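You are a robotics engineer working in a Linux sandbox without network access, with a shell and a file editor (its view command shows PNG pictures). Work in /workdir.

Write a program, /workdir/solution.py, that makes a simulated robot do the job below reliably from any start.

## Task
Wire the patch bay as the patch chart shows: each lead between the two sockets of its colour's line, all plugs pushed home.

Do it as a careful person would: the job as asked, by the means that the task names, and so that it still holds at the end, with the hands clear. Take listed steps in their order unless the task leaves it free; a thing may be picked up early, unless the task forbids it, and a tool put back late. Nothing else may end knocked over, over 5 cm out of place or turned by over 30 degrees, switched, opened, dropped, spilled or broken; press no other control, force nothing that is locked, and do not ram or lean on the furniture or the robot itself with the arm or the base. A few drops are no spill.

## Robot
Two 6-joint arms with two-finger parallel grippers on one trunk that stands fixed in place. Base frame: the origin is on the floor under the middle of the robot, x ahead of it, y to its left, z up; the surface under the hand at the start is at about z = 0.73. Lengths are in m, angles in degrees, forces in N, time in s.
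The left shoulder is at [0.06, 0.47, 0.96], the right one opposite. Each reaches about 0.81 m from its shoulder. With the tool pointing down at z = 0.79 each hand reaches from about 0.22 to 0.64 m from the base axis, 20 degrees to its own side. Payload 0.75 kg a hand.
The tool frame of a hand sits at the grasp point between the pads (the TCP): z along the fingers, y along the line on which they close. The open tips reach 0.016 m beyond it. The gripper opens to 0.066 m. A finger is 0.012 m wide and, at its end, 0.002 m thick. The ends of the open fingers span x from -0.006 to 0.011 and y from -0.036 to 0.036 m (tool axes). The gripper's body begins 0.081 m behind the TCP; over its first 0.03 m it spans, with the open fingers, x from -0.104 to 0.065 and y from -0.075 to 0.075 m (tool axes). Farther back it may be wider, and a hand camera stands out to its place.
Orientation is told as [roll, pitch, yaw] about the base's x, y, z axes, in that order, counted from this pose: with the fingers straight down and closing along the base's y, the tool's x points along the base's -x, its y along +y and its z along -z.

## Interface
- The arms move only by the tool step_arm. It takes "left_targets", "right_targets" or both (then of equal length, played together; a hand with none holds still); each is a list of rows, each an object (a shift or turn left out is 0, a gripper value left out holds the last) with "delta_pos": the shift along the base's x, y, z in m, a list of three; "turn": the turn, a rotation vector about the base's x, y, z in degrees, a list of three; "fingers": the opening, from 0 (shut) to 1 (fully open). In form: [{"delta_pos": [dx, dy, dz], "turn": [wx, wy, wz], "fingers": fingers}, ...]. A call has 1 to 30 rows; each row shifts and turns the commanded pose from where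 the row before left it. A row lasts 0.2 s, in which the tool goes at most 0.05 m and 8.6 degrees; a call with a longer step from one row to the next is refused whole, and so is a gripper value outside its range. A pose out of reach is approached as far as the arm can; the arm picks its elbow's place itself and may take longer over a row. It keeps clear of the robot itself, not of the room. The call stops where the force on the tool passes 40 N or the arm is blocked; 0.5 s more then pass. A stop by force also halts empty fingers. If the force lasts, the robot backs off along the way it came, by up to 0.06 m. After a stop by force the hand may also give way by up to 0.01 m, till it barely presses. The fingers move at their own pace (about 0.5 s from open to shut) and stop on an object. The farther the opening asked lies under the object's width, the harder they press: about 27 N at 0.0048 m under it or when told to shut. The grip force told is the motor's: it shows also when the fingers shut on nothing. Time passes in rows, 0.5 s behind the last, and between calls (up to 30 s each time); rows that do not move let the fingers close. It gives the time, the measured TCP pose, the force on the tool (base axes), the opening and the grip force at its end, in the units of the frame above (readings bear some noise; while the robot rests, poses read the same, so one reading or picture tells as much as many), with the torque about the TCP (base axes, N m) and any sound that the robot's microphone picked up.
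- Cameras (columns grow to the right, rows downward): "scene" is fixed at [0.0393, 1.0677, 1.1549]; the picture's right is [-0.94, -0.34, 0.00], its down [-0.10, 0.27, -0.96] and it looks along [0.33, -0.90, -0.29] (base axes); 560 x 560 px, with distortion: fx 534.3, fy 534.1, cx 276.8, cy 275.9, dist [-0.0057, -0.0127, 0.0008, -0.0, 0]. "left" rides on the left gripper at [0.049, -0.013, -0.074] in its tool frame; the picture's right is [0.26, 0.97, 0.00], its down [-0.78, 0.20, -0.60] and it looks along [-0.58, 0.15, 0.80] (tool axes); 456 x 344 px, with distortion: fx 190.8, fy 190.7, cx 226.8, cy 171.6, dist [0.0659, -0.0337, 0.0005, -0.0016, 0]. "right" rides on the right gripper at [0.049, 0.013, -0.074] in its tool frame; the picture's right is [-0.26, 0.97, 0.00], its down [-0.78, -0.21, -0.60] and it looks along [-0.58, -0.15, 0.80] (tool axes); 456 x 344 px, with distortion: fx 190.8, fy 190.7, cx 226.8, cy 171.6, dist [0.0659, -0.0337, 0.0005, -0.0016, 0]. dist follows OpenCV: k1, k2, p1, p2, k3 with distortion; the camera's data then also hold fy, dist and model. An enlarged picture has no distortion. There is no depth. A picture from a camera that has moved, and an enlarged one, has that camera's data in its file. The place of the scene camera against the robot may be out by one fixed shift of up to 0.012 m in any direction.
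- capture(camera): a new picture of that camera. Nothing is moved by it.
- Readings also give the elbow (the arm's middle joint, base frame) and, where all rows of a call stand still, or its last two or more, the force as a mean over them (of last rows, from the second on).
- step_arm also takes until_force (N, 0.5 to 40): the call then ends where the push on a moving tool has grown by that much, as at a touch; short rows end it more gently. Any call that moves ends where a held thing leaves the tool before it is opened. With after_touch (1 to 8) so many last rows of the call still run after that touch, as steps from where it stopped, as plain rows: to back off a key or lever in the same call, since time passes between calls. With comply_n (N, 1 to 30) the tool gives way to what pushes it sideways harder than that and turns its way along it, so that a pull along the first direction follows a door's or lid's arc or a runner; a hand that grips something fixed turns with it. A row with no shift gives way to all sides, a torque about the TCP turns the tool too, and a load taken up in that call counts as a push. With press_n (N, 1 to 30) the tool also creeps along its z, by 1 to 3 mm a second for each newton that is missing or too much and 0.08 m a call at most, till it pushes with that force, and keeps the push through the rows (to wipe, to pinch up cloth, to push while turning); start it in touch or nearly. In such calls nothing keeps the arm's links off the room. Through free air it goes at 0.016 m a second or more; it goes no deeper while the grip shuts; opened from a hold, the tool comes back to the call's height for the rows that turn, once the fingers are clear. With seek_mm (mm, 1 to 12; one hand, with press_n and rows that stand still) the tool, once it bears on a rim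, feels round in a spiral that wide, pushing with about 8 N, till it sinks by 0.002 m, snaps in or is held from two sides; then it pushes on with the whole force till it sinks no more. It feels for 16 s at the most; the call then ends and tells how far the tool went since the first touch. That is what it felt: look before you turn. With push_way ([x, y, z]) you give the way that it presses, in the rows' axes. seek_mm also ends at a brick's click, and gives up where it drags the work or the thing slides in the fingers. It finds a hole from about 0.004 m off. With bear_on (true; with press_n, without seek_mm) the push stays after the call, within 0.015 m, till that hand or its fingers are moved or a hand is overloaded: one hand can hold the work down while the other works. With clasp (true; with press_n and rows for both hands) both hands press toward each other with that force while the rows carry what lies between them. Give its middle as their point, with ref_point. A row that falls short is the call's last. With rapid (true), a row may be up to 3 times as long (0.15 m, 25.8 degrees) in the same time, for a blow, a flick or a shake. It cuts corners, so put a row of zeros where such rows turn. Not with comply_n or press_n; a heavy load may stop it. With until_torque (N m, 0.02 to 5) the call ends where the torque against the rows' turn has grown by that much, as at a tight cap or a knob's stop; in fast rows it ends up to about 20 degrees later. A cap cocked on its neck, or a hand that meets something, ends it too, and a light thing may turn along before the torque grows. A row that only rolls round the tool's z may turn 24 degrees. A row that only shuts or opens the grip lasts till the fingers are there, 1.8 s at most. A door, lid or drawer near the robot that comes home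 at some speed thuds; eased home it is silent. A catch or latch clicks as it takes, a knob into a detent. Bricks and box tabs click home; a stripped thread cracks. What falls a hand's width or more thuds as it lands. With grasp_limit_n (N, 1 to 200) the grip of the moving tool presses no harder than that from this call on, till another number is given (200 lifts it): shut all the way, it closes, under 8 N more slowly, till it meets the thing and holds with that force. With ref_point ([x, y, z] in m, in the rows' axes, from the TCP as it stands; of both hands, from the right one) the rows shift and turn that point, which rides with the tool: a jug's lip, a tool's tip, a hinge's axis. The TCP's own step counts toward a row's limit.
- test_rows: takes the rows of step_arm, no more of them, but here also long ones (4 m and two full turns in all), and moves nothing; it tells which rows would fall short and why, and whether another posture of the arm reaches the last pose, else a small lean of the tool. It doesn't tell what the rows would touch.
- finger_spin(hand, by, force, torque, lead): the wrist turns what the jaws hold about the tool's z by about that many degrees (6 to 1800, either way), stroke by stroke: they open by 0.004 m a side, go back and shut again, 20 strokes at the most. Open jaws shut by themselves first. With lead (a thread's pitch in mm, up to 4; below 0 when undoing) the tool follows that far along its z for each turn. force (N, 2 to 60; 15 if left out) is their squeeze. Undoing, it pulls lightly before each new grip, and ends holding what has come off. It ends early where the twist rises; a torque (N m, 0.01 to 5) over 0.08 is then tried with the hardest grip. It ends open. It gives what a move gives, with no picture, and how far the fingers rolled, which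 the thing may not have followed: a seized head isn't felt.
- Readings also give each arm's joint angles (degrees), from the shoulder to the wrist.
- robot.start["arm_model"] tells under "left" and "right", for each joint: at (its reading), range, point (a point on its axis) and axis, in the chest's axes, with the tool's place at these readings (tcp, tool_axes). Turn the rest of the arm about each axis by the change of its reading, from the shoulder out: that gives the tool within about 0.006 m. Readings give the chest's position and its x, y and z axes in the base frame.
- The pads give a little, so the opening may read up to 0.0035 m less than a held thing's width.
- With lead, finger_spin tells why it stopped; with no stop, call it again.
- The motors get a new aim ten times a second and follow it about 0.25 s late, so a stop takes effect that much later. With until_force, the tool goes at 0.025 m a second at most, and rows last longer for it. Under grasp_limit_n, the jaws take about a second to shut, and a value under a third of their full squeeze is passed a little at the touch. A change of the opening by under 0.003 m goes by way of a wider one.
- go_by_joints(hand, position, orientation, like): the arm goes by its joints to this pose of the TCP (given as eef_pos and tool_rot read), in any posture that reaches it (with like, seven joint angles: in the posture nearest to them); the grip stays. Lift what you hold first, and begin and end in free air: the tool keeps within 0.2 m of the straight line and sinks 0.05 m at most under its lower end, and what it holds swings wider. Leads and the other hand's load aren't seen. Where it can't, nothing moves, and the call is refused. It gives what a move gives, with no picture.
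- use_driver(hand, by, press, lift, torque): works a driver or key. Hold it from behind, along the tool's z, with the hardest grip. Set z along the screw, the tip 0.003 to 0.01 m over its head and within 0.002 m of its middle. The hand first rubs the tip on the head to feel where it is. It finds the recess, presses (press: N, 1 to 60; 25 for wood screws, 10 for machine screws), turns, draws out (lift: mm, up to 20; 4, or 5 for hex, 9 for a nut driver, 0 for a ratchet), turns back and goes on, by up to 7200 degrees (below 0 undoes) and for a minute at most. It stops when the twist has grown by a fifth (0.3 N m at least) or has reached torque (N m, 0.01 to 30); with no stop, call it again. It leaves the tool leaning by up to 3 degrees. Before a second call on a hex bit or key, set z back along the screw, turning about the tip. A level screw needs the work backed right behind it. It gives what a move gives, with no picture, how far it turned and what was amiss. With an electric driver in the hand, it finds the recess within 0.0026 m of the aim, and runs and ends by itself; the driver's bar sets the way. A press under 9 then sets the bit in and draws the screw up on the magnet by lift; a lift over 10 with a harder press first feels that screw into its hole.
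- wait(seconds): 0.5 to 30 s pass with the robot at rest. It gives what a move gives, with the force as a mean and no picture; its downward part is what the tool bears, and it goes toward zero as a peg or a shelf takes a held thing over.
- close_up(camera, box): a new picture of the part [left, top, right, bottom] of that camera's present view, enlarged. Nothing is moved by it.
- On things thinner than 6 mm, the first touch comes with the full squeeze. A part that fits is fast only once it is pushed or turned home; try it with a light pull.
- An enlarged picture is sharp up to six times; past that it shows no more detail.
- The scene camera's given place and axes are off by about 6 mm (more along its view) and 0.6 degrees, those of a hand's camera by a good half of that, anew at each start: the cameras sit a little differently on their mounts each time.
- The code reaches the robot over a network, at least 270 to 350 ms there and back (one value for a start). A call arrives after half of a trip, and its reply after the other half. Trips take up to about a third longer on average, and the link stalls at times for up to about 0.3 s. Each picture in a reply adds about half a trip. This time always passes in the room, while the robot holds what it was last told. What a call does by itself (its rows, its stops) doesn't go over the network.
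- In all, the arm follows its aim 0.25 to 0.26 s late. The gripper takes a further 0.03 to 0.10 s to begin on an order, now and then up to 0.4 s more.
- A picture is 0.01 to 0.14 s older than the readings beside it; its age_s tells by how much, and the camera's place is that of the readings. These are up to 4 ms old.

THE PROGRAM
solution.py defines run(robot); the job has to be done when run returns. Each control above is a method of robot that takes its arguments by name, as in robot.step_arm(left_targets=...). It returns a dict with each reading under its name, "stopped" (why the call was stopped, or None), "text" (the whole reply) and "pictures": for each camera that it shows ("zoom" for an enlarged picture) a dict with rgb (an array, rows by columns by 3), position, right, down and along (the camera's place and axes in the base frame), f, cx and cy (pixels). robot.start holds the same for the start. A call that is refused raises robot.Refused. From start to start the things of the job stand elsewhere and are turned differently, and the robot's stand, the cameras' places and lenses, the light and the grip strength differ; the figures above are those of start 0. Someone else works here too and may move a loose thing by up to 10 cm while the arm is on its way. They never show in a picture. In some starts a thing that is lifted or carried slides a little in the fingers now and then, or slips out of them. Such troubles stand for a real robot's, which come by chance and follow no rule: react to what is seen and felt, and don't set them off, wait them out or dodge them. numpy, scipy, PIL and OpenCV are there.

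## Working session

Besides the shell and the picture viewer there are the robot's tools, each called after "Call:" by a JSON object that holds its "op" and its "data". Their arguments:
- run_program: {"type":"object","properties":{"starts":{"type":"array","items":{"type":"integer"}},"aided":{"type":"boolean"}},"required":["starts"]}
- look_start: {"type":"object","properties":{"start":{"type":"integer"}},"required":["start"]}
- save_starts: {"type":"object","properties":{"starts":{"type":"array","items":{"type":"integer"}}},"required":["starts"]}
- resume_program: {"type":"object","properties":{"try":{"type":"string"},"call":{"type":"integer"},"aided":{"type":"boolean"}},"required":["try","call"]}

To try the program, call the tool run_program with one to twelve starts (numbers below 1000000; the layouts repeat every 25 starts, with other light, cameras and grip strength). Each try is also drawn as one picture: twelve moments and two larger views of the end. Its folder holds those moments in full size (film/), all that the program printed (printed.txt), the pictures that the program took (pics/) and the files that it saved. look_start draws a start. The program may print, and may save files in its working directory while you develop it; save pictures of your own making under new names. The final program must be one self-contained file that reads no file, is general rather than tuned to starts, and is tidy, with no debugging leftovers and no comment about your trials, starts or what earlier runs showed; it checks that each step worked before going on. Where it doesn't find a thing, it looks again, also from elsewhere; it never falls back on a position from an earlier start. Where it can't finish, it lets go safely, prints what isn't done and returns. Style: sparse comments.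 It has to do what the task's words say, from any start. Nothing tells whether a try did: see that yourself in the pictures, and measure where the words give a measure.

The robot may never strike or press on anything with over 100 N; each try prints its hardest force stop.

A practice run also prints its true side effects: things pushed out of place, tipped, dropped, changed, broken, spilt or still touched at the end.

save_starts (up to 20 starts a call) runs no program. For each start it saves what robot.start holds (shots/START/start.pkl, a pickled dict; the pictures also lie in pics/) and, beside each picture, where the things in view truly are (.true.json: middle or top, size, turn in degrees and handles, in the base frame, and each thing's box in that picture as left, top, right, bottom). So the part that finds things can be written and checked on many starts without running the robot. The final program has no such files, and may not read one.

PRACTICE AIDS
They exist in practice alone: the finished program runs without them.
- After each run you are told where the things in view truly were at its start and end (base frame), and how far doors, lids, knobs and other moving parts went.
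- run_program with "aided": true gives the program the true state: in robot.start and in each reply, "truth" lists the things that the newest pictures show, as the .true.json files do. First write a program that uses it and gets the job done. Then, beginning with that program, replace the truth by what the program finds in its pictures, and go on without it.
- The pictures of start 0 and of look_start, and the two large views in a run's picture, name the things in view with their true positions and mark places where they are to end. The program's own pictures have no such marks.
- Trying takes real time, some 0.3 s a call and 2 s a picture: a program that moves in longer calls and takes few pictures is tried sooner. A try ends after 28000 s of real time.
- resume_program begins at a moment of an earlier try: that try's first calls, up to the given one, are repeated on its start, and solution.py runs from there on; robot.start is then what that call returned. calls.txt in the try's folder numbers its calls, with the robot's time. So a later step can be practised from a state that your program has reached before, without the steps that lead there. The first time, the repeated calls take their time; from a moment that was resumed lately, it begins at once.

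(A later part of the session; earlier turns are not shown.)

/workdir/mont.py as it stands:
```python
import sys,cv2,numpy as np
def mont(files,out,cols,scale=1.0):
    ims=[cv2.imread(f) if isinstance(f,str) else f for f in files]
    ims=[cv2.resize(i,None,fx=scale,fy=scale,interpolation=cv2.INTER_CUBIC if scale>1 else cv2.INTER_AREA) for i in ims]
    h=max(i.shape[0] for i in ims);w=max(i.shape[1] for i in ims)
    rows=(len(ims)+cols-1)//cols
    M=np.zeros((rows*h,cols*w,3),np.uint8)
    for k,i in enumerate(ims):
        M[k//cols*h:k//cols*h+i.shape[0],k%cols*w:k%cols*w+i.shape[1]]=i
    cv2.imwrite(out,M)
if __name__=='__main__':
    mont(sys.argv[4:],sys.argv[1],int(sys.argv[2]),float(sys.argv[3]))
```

View /workdir/v/a.png

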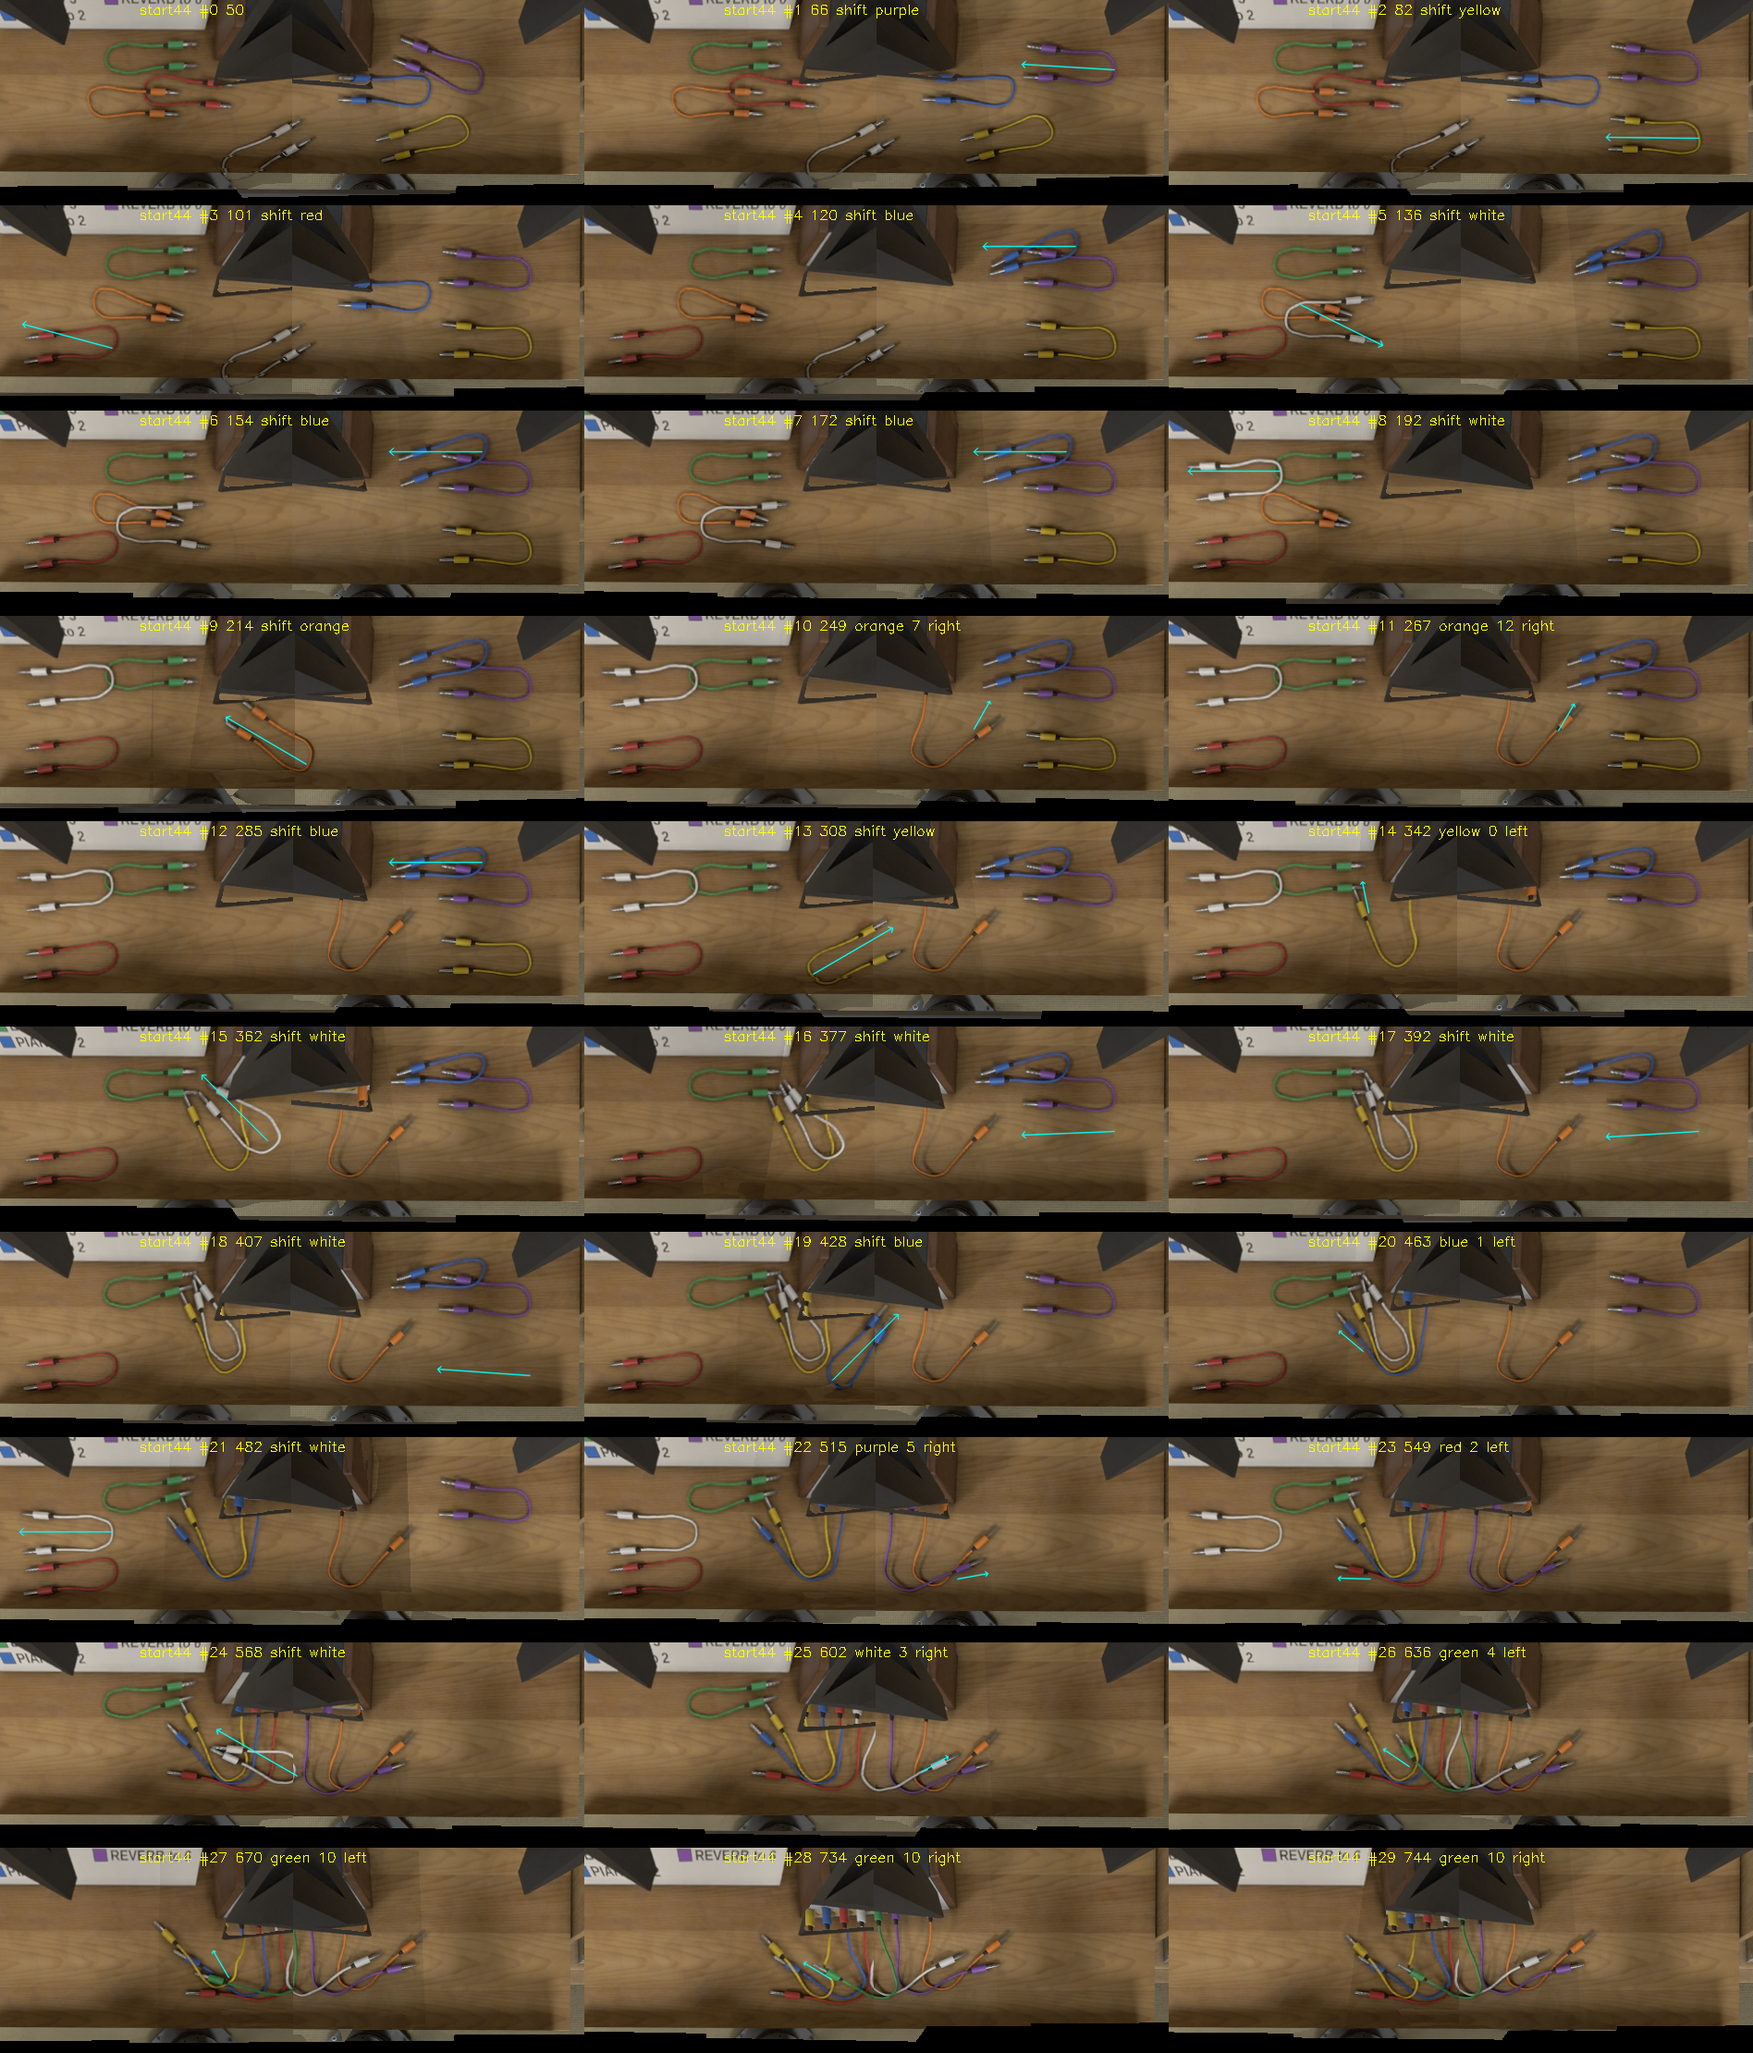

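```bash
cd /workdir; awk -F'[][ ]' '$2>=636 && $2<=800' runs/016_start44/log.txt | cut -c1-230; cat t55.py t56.py
```

```text
[636 t=1283.8] plugs green [(array([-0.094,  0.109]), 35, 0.88)]
[636 t=1283.8] ===== green 10 left 16 22 0
[638 t=1289.6] hover [-0.25  0.75  0.  ] -1.0 0.94
[640 t=1291.5] hover [0.25 1.25 0.  ] -1.5 0.8
[640 t=1291.5] triangulated [ 0. -1.  0.] -2.5 0.88
[640 t=1291.5] finger room 0.21 -0.003 0.028 covered
[642 t=1295.5] down [-0.052 -0.28  -0.504] 0.48697882964221506
[643 t=1296.8] shut 0.4877628992620009 0.0126
[645 t=1298.8] lifted 0.81 [ 0.209  0.488 12.677] 24.1 0.0126 True
[645 t=1298.8] way (0, 0)
[648 t=1304.4] held 0.67 [-0.61   0.592 13.629] 21.8 0.0126
[648 t=1304.4] hole [-1.2  4.7] 0.5
[649 t=1308.0] near [-27.895 -24.024  -0.688]
[650 t=1310.2] near [7.093 2.927 1.277]
[651 t=1315.1] poke [23.684 17.719 -0.559]
[652 t=1316.5] confirm [24.034 16.939 -1.32 ]
[654 t=1318.6] held 0.69 [ 0.559  0.477 12.56 ] 21.7 0.0125
[654 t=1318.6] hole [-5.75  -4.625] 0.23
[656 t=1321.7] held 0.82 [-0.34   0.689 13.722] 21.2 0.0125
[656 t=1321.7] hole [2.925 4.275] 0.32
[656 t=1321.7] drive Traceback (most recent call last):
[658 t=1326.8]    step_arm stopped in row 4 (left hand): the force on the tool passed its limit at 40 N (the readings are from after the stop); the commanded pose is now the measured one []
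[659 t=1326.8] follow [13] [ 17.589 -17.794   0.   ] 1.4411689959549874
[659 t=1326.8] TROUBLE <run_path>.Trouble: the socket was not seen
[659 t=1326.8] set down 24 [-0.12   0.14  -0.049] 30
[661 t=1332.4] let go 0.0125 33.4
[670 t=1340.7] plugs green [(array([-0.141,  0.158]), 74, 0.75)]
[670 t=1340.7] ===== green 10 right 28 22 0
[673 t=1350.0] hover [1.75 4.75 0.  ] -2.5 0.72
[675 t=1351.8] hover [-1.25  0.5   0.  ] -2.2 0.68
[675 t=1351.8] triangulated [-1.536 -2.383  4.5  ] -17.5 0.76
[675 t=1351.8] finger room 0.35 -0.007 0.018 covered
[677 t=1355.4] down [-3.327  0.804 -1.639] 2.7662147516286373
[678 t=1356.6] shut 3.165774098491836 0.0118
[680 t=1358.7] lifted 0.8 [ 5.865 -0.088 12.61 ] 30.1 0.0118 True
[680 t=1358.7] way (0, 0)
[683 t=1365.3] held 0.89 [ 6.776  0.156 11.178] 30.6 0.0118
[683 t=1365.3] hole [-5.15 -2.95] 0.9
[684 t=1367.3] near [-7.542  0.391 -2.253]
[685 t=1368.6] near [-7.401  1.08  -2.593]
[686 t=1373.5] poke [-6.909  1.871 -6.172]
[687 t=1375.1] again [-1.874  1.024 -0.183]
[688 t=1376.7] again [-0.254  1.144  1.931]
[690 t=1378.0] held 0.85 [ 7.286  0.075 11.1  ] 29.3 0.0118
[690 t=1378.0] hole [-4.95  -2.575] 0.54
[691 t=1379.8] near [-4.57   0.77   2.557]
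[692 t=1380.8] near [-2.703  1.201  1.547]
[693 t=1385.7] poke [ 0.701  1.109 -4.269]
[694 t=1387.3] again [ 0.673  0.969 -3.971]
[695 t=1389.0] again [ 0.588  0.911 -2.939]
[697 t=1390.2] held 0.85 [ 8.494  0.454 11.88 ] 20.5 0.0118
[697 t=1390.2] hole [-5.225 -2.475] 0.98
[698 t=1392.4] near [-6.213  1.544  3.217]
[699 t=1393.5] near [-1.846  1.45   2.145]
[700 t=1398.3] poke [0.657 1.889 0.833]
[701 t=1400.0] again [0.627 1.726 0.559]
[702 t=1401.6] again [0.775 1.583 0.792]
[704 t=1402.8] held 0.79 [ 8.129  0.2   13.688] 15.8 0.0118
[704 t=1402.8] hole [-4.65 -3.65] 0.74
[705 t=1405.4] near [-4.54   0.685  3.471]
[706 t=1406.4] near [-1.194  0.692  2.71 ]
[707 t=1411.3] poke [1.471 1.326 0.358]
[708 t=1413.0] again [1.512 1.327 0.368]
[709 t=1414.6] again [ 1.674  1.193 -0.101]
[710 t=1416.0] confirm [ 1.741  1.239 -0.349]
[712 t=1417.5] held 0.76 [ 8.323  0.24  14.403] 10.4 0.0118
[712 t=1417.5] hole [-4.7   -4.575] 0.65
[713 t=1420.2] near [-3.006  0.761  4.352]
[714 t=1421.2] near [-1.516  1.025  2.534]
[715 t=1426.1] poke [ 1.324  1.417 -1.056]
[716 t=1427.7] again [ 1.493  1.338 -1.026]
[717 t=1429.4] again [ 1.504  1.294 -1.006]
[718 t=1430.8] confirm [ 1.667  1.385 -1.182]
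[720 t=1432.2] held 0.78 [ 8.451  0.146 15.163] 2.0 0.0121
[720 t=1432.2] drive Traceback (most recent call last):
[723 t=1436.2] TROUBLE <run_path>.Trouble: the plug has slid in the fingers
[723 t=1436.2] set down 33 [-0.13   0.11  -0.049] 60
[725 t=1442.5] let go 0.0121 32.7
[734 t=1452.1] plugs green [(array([-0.131,  0.092]), 61, 0.85)]
[734 t=1452.1] ===== green 10 right 1 22 0
[737 t=1461.1] TROUBLE <run_path>.Trouble: the green plug is not where it was
[744 t=1468.2] plugs green [(array([-0.131,  0.092]), 61, 0.86)]
[744 t=1468.2] ===== green 10 left 24 22 0
[746 t=1474.5] TROUBLE <run_path>.Trouble: the green plug is not where it was
[752 t=1479.6] plugs white [(array([-0.104, -0.144]), -66, 0.81)]
[752 t=1479.6] ===== white 13 right 4 22 0
[754 t=1485.9] hover [-0.25 -2.    0.  ] 0.3 0.77
[756 t=1487.8] hover [0.75 0.   0.  ] -0.8 0.78
[756 t=1487.8] triangulated [-0.287  0.565  1.5  ] -7.5 0.78
[756 t=1487.8] finger room -0.08 -0.007 0.028 
[758 t=1491.4] down [-0.244  1.071  0.032] 0.06191441687042332
[759 t=1492.6] shut -0.05167912637449312 0.0123
[761 t=1494.0] lifted 0.89 [-1.378  0.292 12.338] 28.1 0.0123 True
[761 t=1494.0] way (0, 0)
[764 t=1500.2] held 0.83 [-1.383  0.396 12.316] 28.0 0.0123
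[764 t=1500.2] hole [-3.7  0.3] 1.0
[765 t=1502.2] near [-3.933 -0.145 -2.074]
[766 t=1503.3] near [-2.661  1.391 -0.293]
[767 t=1508.2] poke [ 2.868  1.006 -1.073]
[768 t=1509.6] confirm [ 6.912  0.68  -0.818]
[769 t=1511.2] push 0 [ 9.383  1.07  -0.822]
[770 t=1512.8] push 4 [10.508  0.524 -1.032]
[771 t=1514.5] push 8 [12.383  0.635 -0.892]
[772 t=1516.2] push 12 [16.739  0.344 -0.819]
[773 t=1517.8] push 12 [17.985 -0.45  -1.186]
[774 t=1519.5] push 16 [18.922 -0.633 -0.761]
[775 t=1521.0]    step_arm stopped in row 4 (right hand): the arm was blocked; the commanded pose is now the measured one []
[775 t=1521.0] push 20 [18.611  0.404 -0.854]
[776 t=1522.6] unloaded [18.66   0.434 -0.854]
[777 t=1522.6] held 0.71 [-0.293  0.421 11.761] 30.5 0.0121
[778 t=1525.2] push 0 [17.757  0.517 -2.097]
[779 t=1526.8] push 4 [17.893  0.171 -1.935]
[780 t=1528.5] push 8 [18.017  0.067 -2.039]
[781 t=1530.1] push 12 [18.332 -0.303 -2.258]
[782 t=1531.7] push 16 [18.441 -0.69  -2.25 ]
[783 t=1533.0]    step_arm stopped in row 3 (right hand): the arm was blocked; the commanded pose is now the measured one []
[783 t=1533.0] push 20 [17.889  0.286 -1.836]
[784 t=1534.6] unloaded [17.793  0.411 -1.826]
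[785 t=1534.6] held 0.74 [-0.156  0.475 11.489] 31.0 0.0121
[785 t=1534.6] drive Traceback (most recent call last):
[788 t=1540.4] follow [ 9 10 11] [-3.443 -4.715  0.   ] 5.041843735705589
[788 t=1540.4] TROUBLE <run_path>.Trouble: the plug does not go home
[788 t=1540.4] set down 14 [-0.09  -0.14  -0.049] -45
[790 t=1546.2] let go 0.0121 32.6
[798 t=1554.1] plugs white [(array([-0.087, -0.143]), -54, 0.7), (array([-0.273,  0.292]), 2, 0.47)]
[798 t=1554.1] ===== white 13 right 11 22 0
[800 t=1560.6] hover [-0.25 -1.    0.  ] 1.8 0.8
# list moves of a run between calls
from lib import *
run,lo,hi=sys.argv[1],int(sys.argv[2]),int(sys.argv[3]); n=0
np.set_printoptions(precision=3)
for name,args,r in load(f'runs/{run}/rec.pkl')[1:]:
    if name=='note':
        if lo<=n<=hi: print('   #',args)
        continue
    n+=1
    if lo<=n<=hi:
        s=[k[:-8] for k in args if k.endswith('_targets')]
        if s:
            s=s[0]; print(n,r['time'],s[0],len(args[s+'_targets']),np.array(r[s+'_eef_pos']),np.array(r[s+'_tool_rot']).round(),r[s+'_opening'],np.array(r[s+'_force']).round(),r.get('heard') or '',(r['stopped'] or '')[:150])
        elif name=='wait': print(n,'wait')
# pictures of a run between calls:  run lo hi [cols]
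from lib import *
from mont import mont
run,lo,hi=sys.argv[1],int(sys.argv[2]),int(sys.argv[3]); n=0; ims=[]; tag=''
skip=sys.argv[5].split(',') if len(sys.argv)>5 else ['over']
for name,args,r in load(f'runs/{run}/rec.pkl')[1:]:
    if name=='note': tag=args; continue
    n+=1
    if lo<=n<=hi and name in('capture','close_up') and tag not in skip:
        im=(255*(list(r['pictures'].values())[0]['rgb'][:,:,::-1]/255.)**0.75).astype('u1').copy()
        cv2.putText(im,f'{n} {tag}',(5,18),0,0.6,(0,255,255),2); ims.append(im)
mont(ims,'v/a.png',int(sys.argv[4]) if len(sys.argv)>4 else 4,0.85)
```

```bash
cd /workdir; cat src/c_bay.py; cat src/b_grid.py
```

```text
# ---------------------------------------------------------------- the bay

SOCKETS = np.array([[0, (3.5 - column) * 0.033, (row - 0.5) * 0.040] for row in range(2) for column in range(8)])
PANEL_HEIGHT = TABLE + 0.0555


def nut_pattern(cell):
    y, z = np.abs(np.meshgrid(*[np.arange(-0.0088, 0.00881, cell)] * 2))
    pattern = np.where(np.maximum(z, z / 2 + y * 0.866) < 0.007, 0.62, 1.0)
    pattern[np.hypot(y, z) < 0.0037] = 0.15
    return cv2.GaussianBlur(pattern.astype(np.float32), (0, 0), 0.0005 / cell)


class Bay:
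    """The panel's place, fitted together with both arms' errors to all sightings of its sockets.

    Its frame lies amid the sockets, with x into the panel and z up.
    """

    JITTER = np.r_[[0.12 * DEG] * 3, [0.0003] * 3]

    def __init__(self, rig):
        self.rig, self.sightings, self.place = rig, [], None

    @property
    def pose(self):
        return pose(rot(Z * self.place[3]), self.place[:3])

    def socket(self, index):
        return apply(self.pose, SOCKETS[index])

    def mouth(self, index):
        return self.pose @ pose(np.eye(3), SOCKETS[index])

    def recognise(self, view):
        """Takes in a view that shows all sixteen sockets; tells whether it does."""
        for grid in find_grids(view):
            rays = view.rays(grid)
            flat = rays[:, :2] / rays[:, 2:]
            _, turn, shift = cv2.solvePnP(SOCKETS, flat, np.eye(3), None, flags=cv2.SOLVEPNP_SQPNP)
            seen = pose(rot(turn), shift[:, 0])
            T = view.pose @ seen
            miss = np.abs(view.project(SOCKETS, inv(seen)) - grid).max()
            if miss < 2.5 and T[2, 2] > 0.96 and T[0, 0] > 0.7 and abs(T[2, 3] - PANEL_HEIGHT) < 0.05:
                if self.place is None:
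                    self.place = np.r_[T[:3, 3], heading(T[:3, 0]) * DEG]
                blank = apply(T, SOCKETS + [0, 0.0135, 0])
                view.arm.white = np.median(sample(view.rgb, view.project(blank)), 0) + 3.0
                return self.learn(view, T @ inv(self.pose))
        return False

    def empty_sockets(self, view, panel):
        """Numbers and pixels of the empty sockets in view."""
        cell = 0.0004
        y, z = np.meshgrid(np.arange(-0.145, 0.145, cell), np.arange(-0.045, 0.045, cell))
        px = view.project(apply(panel, np.dstack([0 * y, y, z])))
        pattern = nut_pattern(cell)
        half = len(pattern) // 2
        fit = cv2.matchTemplate(sample(view.rgb.mean(2).astype(np.float32), px), pattern, cv2.TM_CCOEFF_NORMED)
        whole = cv2.erode(view.inside(px).astype(np.uint8), np.ones_like(pattern, np.uint8))[half:-half, half:-half]
        peaks = (fit == cv2.dilate(fit, np.ones((15, 15)))) & (fit > 0.8) & (whole > 0)
        found = {}
        for v, u in np.argwhere(peaks[1:-1, 1:-1]) + 1:
            tops = [(a - c) / (2 * (a + c - 2 * b) - 1e-9) for a, b, c in (fit[v, u - 1:u + 2], fit[v - 1:v + 2, u])]
            spot = np.r_[0, [y[0, 0], z[0, 0]] + cell * (np.add([u, v], tops) + half)]
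            off = np.linalg.norm(SOCKETS - spot, axis=1)
            if off.min() < 0.014 and fit[v, u] > found.get(off.argmin(), [0])[0]:
                found[off.argmin()] = fit[v, u], view.project(apply(panel, spot))
        return np.array(list(found), int), np.array([px for _, px in found.values()])

    def linearise(self, view, index, px):
        """Misses in pixels, and their slopes along the arm's errors and the bay's place."""
        arm, points = view.arm, self.socket(index)
        view.place()
        axes, pivots, _ = arm.chain(view.q + arm.bend(view.levers, arm.errors))
        R, t = view.pose[:3, :3], view.pose[:3, 3]

        def about(axes, pivots):
            return np.cross(axes, points[:, None] - pivots)

        def along(axes):
            return np.tile(axes, (len(points), 1, 1))

        joints = about(axes, pivots)
        moves = np.concatenate([-joints, -joints[:, 1:5] * view.levers[1:5, None], -about(R.T, t),
                                -along(view.tool[:3, :3].T), along(np.eye(3)), about(Z, self.place[:3])], 1) @ R
        c, rays = (points - t) @ R, view.rays(px)
        flat = c[:, :2] / c[:, 2:]
        slopes = (moves[..., :2] - flat[:, None] * moves[..., 2:]) / c[:, None, 2:]
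        f = view.lens["f"]
        return f * (rays[:, :2] / rays[:, 2:] - flat).ravel(), f * slopes.transpose(0, 2, 1).reshape(2 * len(c), -1)

    def match(self, view, guess=np.eye(4)):
        """The empty sockets in view, without those that disagree with the rest."""
        index, px = self.empty_sockets(view, guess @ self.pose)
        while len(index):
            miss, slopes = self.linearise(view, index, px)
            J = slopes[:, 10:16] * 20 * self.JITTER
            rest = miss - J @ np.linalg.solve(J.T @ J + 0.1 * np.eye(6), J.T @ miss)
            rest = np.hypot(rest[::2], rest[1::2])
            if rest.max() < view.lens["f"] * 0.005:
                break
            index, px = np.delete(index, rest.argmax()), np.delete(px, rest.argmax(), 0)
        return index, px

    def learn(self, view, guess=np.eye(4)):
        """Adds a view to the fit; tells whether it shows any socket."""
        index, px = self.match(view, guess)
        if len(index):
            self.sightings.append((view, index, px))
            self.fit()
        return len(index) > 0

    def follow(self, view, slide=0.002):
        """Updates the place of the bay, which may slide on the table; gives the empty sockets in view."""
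        index, px = self.match(view)
        if len(index):
            miss, slopes = self.linearise(view, index, px)
            spread = np.r_[2 * self.JITTER, slide, slide, 0, slide / 0.19]
            J = slopes[:, 10:] * spread
            step = spread * np.linalg.solve(J.T @ J + 0.2 * np.eye(10), J.T @ miss)
            self.place = self.place + step[6:]
            log('follow', index, step[6:9] * 1000, step[9] / DEG)
        return index

    def find_hole(self, view, index):
        """The pose of a socket's mouth from a view between the fingers, or None."""
        angles = np.arange(0, 360, 15) * DEG
        ring = np.c_[0 * angles, np.cos(angles), np.sin(angles)]
        grey = np.log(cv2.GaussianBlur(view.rgb.mean(2).astype(np.float32) + 8, (0, 0), 0.7))

        def contrast(offsets, inner, outer):
            centres = SOCKETS[index] + np.c_[np.zeros(len(offsets)), offsets]
            a, b = (sample(grey, view.project(apply(self.pose, centres[:, None] + r * ring))) for r in (inner, outer))
            return np.sort(np.minimum(b - a, 1.0), axis=1)[:, 6:].mean(1)

        grid = lattice(*[np.arange(-0.005, 0.0051, 0.0005)] * 2)
        start = grid[contrast(grid, 0.0029, 0.0047).argmax()]
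        best, score = climb(lambda offsets: contrast(offsets, 0.0033, 0.0039), start, [0.0003] * 2, 3)
        log('hole', best * 1000, round(score, 2))
        return self.mouth(index) @ pose(np.eye(3), np.r_[0, best]) if score > 0.4 else None

    def fit(self):
        left, right = self.rig.arms
        n = len(Arm.SPREAD)
        spread = np.r_[Arm.SPREAD, Arm.SPREAD, 1, 1, 0.001, 1]
        for _ in range(6):
            now = np.r_[left.errors, right.errors, self.place]
            prior = np.r_[np.zeros(2 * n), self.place[:2], PANEL_HEIGHT, self.place[3]]
            H, g = np.diag(spread ** -2.0), (prior - now) / spread ** 2
            for view, index, px in self.sightings:
                miss, slopes = self.linearise(view, index, px)
                jitter = slopes[:, 10:16] * self.JITTER
                weighted = np.linalg.solve(jitter @ jitter.T + 0.1 * np.eye(len(miss)), slopes).T
                own = np.r_[np.arange(n) + n * (view.arm is right), 2 * n + np.arange(4)]
                H[np.ix_(own, own)] += weighted @ slopes
                g[own] += weighted @ miss
            step = np.linalg.solve(H, g)
            left.errors, right.errors, self.place = np.split(now + step, [n, 2 * n])
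            if np.abs(step).max() < 3e-4:
                break


# ---------------------------------------------------------------- rows of sockets

def dark_spots(rgb, most=90):
    """Centres of the most distinct dark, round spots."""
    grey = rgb.max(2).astype(np.float32)
    grey = np.minimum(grey / (cv2.dilate(cv2.blur(grey, (3, 3)), np.ones((25, 25))) + 25), 1)
    best = np.zeros_like(grey)
    for sigma in (2.0, 2.8, 4.0, 5.6):
        soft = cv2.GaussianBlur(grey, (0, 0), sigma)
        xx, yy, xy = (cv2.Sobel(soft, cv2.CV_32F, i, j) for i, j in ((2, 0), (0, 2), (1, 1)))
        best = np.maximum(best, sigma ** 2 * ((xx + yy) / 2 - np.hypot((xx - yy) / 2, xy)))
    best = cv2.GaussianBlur(best, (0, 0), 1.0)
    v, u = np.nonzero((best == cv2.dilate(best, np.ones((7, 7)))) & (best > 0.25 * best.max()))
    order = np.argsort(-best[v, u])[:most]
    return np.c_[u, v][order].astype(float)


def even_runs(points, least):
    """Runs of points in line whose spacing changes only as perspective changes it."""
    runs = []
    for a, p in enumerate(points):
        for b in np.argsort(np.linalg.norm(points - p, axis=1))[1:9]:
            run, step = [a, b], points[b] - p
            while np.linalg.norm(step) > 8:
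                miss = (points - points[run[-1]] - step) @ np.array([step, [-step[1], step[0]]]).T / (step @ step)
                miss = np.hypot(miss[:, 0], 2 * miss[:, 1])
                if miss.min() > 0.25:
                    break
                run.append(miss.argmin())
                step = points[run[-1]] - points[run[-2]]
            if len(run) >= least:
                runs.append(run)
    return runs


def find_grids(view):
    """Patterns of two rows of eight spots, as pixels: lower row first, columns from the left."""
    spots = dark_spots(view.rgb)
    rays = view.rays(spots)
    flat = rays[:, :2] / rays[:, 2:] * view.lens["f"]
    world = rays @ view.pose[:3, :3].T
    runs = [r for r in even_runs(flat, 8) if len(r) == 8 and np.cross(world[r[0]], world[r[-1]])[2] < 0]
    model = np.array([[c, r] for r in range(2) for c in range(8)], float)
    grids = []
    for lower, upper in itertools.permutations(runs, 2):
        if set(lower) & set(upper) or (world[upper, 2] < world[lower, 2]).any():
            continue
        H = cv2.findHomography(model, flat[lower + upper])[0]
        if H is not None:
            fitted = cv2.perspectiveTransform(model[None], H)[0]
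            miss = np.linalg.norm(fitted - flat[lower + upper], axis=1).max()
            if miss < 2.5:
                grids.append((miss, spots[lower + upper]))
    return [grid for _, grid in sorted(grids, key=lambda g: g[0])]
```

```bash
cd /workdir; python3 t55.py 016_start44 640 662; python3 t56.py 016_start44 636 660 4
```

```text
641 1294.0 l 5 [0.33  0.067 0.75 ] [ -1. -21.  37.] 0.028 [-3.  6.  4.]  
642 1295.5 l 1 [0.331 0.067 0.748] [ -1. -21.  37.] 0.0183 [-2.  2.  3.]  
643 1296.8 l 1 [0.332 0.068 0.748] [ -1. -21.  37.] 0.0126 [-2.  2.  5.]  
644 1298.8 l 6 [0.326 0.063 0.773] [ -1. -22.  39.] 0.0126 [ 8.  3. -7.]  
   # lifted
646 1302.6 l 11 [0.335 0.02  0.824] [  2. -20.   0.] 0.0127 [  3.  -3. -11.]  
647 1304.4 l 5 [0.341 0.002 0.817] [ -1. -22.  -0.] 0.0126 [-18.  26.  -6.]  
   # standoff
649 1308.0 l 8 [ 0.353 -0.012  0.822] [ -3. -20.  -1.] 0.0125 [-24.  24.  -7.]  
650 1310.2 l 7 [0.389 0.011 0.824] [ -2. -21.   2.] 0.0125 [-10.   8.  -7.]  
651 1315.1 l 20 [0.406 0.024 0.822] [ -2. -21.   3.] 0.0125 [-13.  15. -10.]  
652 1316.5 l 3 [0.406 0.023 0.821] [ -1. -21.   3.] 0.0126 [-23.  28.  -4.]  
653 1318.6 l 6 [0.405 0.027 0.825] [ -2. -22.   4.] 0.0125 [  9. -12. -11.]  
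   # standoff
655 1321.7 l 6 [0.391 0.021 0.825] [ -1. -22.   2.] 0.0125 [ 3. 10. -8.]  
   # standoff
657 1324.7 l 8 [0.372 0.012 0.821] [ -1. -21.   1.] 0.0125 [ 14. -10. -12.]  
658 1326.8 l 4 [0.364 0.021 0.822] [  3. -20.   0.] 0.0125 [ 2.  0. -1.]  stopped in row 4 (left hand): the force on the tool passed its limit at 40 N (the readings are from after the stop); the commanded pose is now the mea
   # panel
   # landing
660 1330.5 l 8 [0.324 0.077 0.798] [ -2. -22.  34.] 0.0125 [ 6. -3.  2.]  
661 1332.4 l 5 [0.322 0.076 0.752] [ -2. -20.  34.] 0.0125 [-0.  5.  5.]  
662 1333.9 l 1 [0.321 0.076 0.751] [ -2. -20.  34.] 0.0222 [0. 4. 6.]  
```

View /workdir/v/a.png

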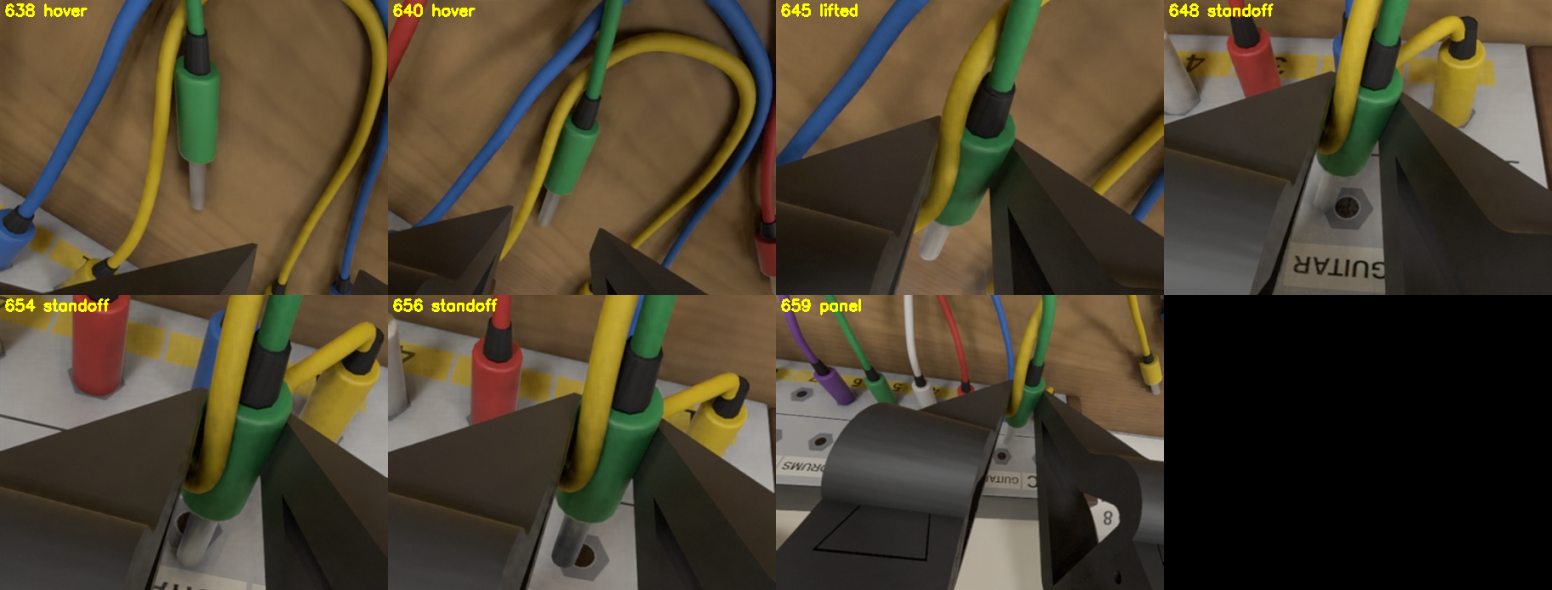

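```bash
cd /workdir; python3 t56.py 016_start44 735 748 4; cp v/a.png v/b.png; python3 t56.py 016_start44 900 935 4;  cp v/a.png v/c.png; python3 t56.py 016_start44 1120 1147 4; cp v/a.png v/d.png; python3 t56.py 016_start46 431 480 4 over,search; python3 -c "
import cv2,numpy as np
ims=[cv2.imread(f'v/{k}.png') for k in 'bcda']; w=max(i.shape[1] for i in ims)
cv2.imwrite('v/a.png',np.vstack([np.pad(i,((0,0),(0,w-i.shape[1]),(0,0))) for i in ims]))"
```

```text
(no output)
```

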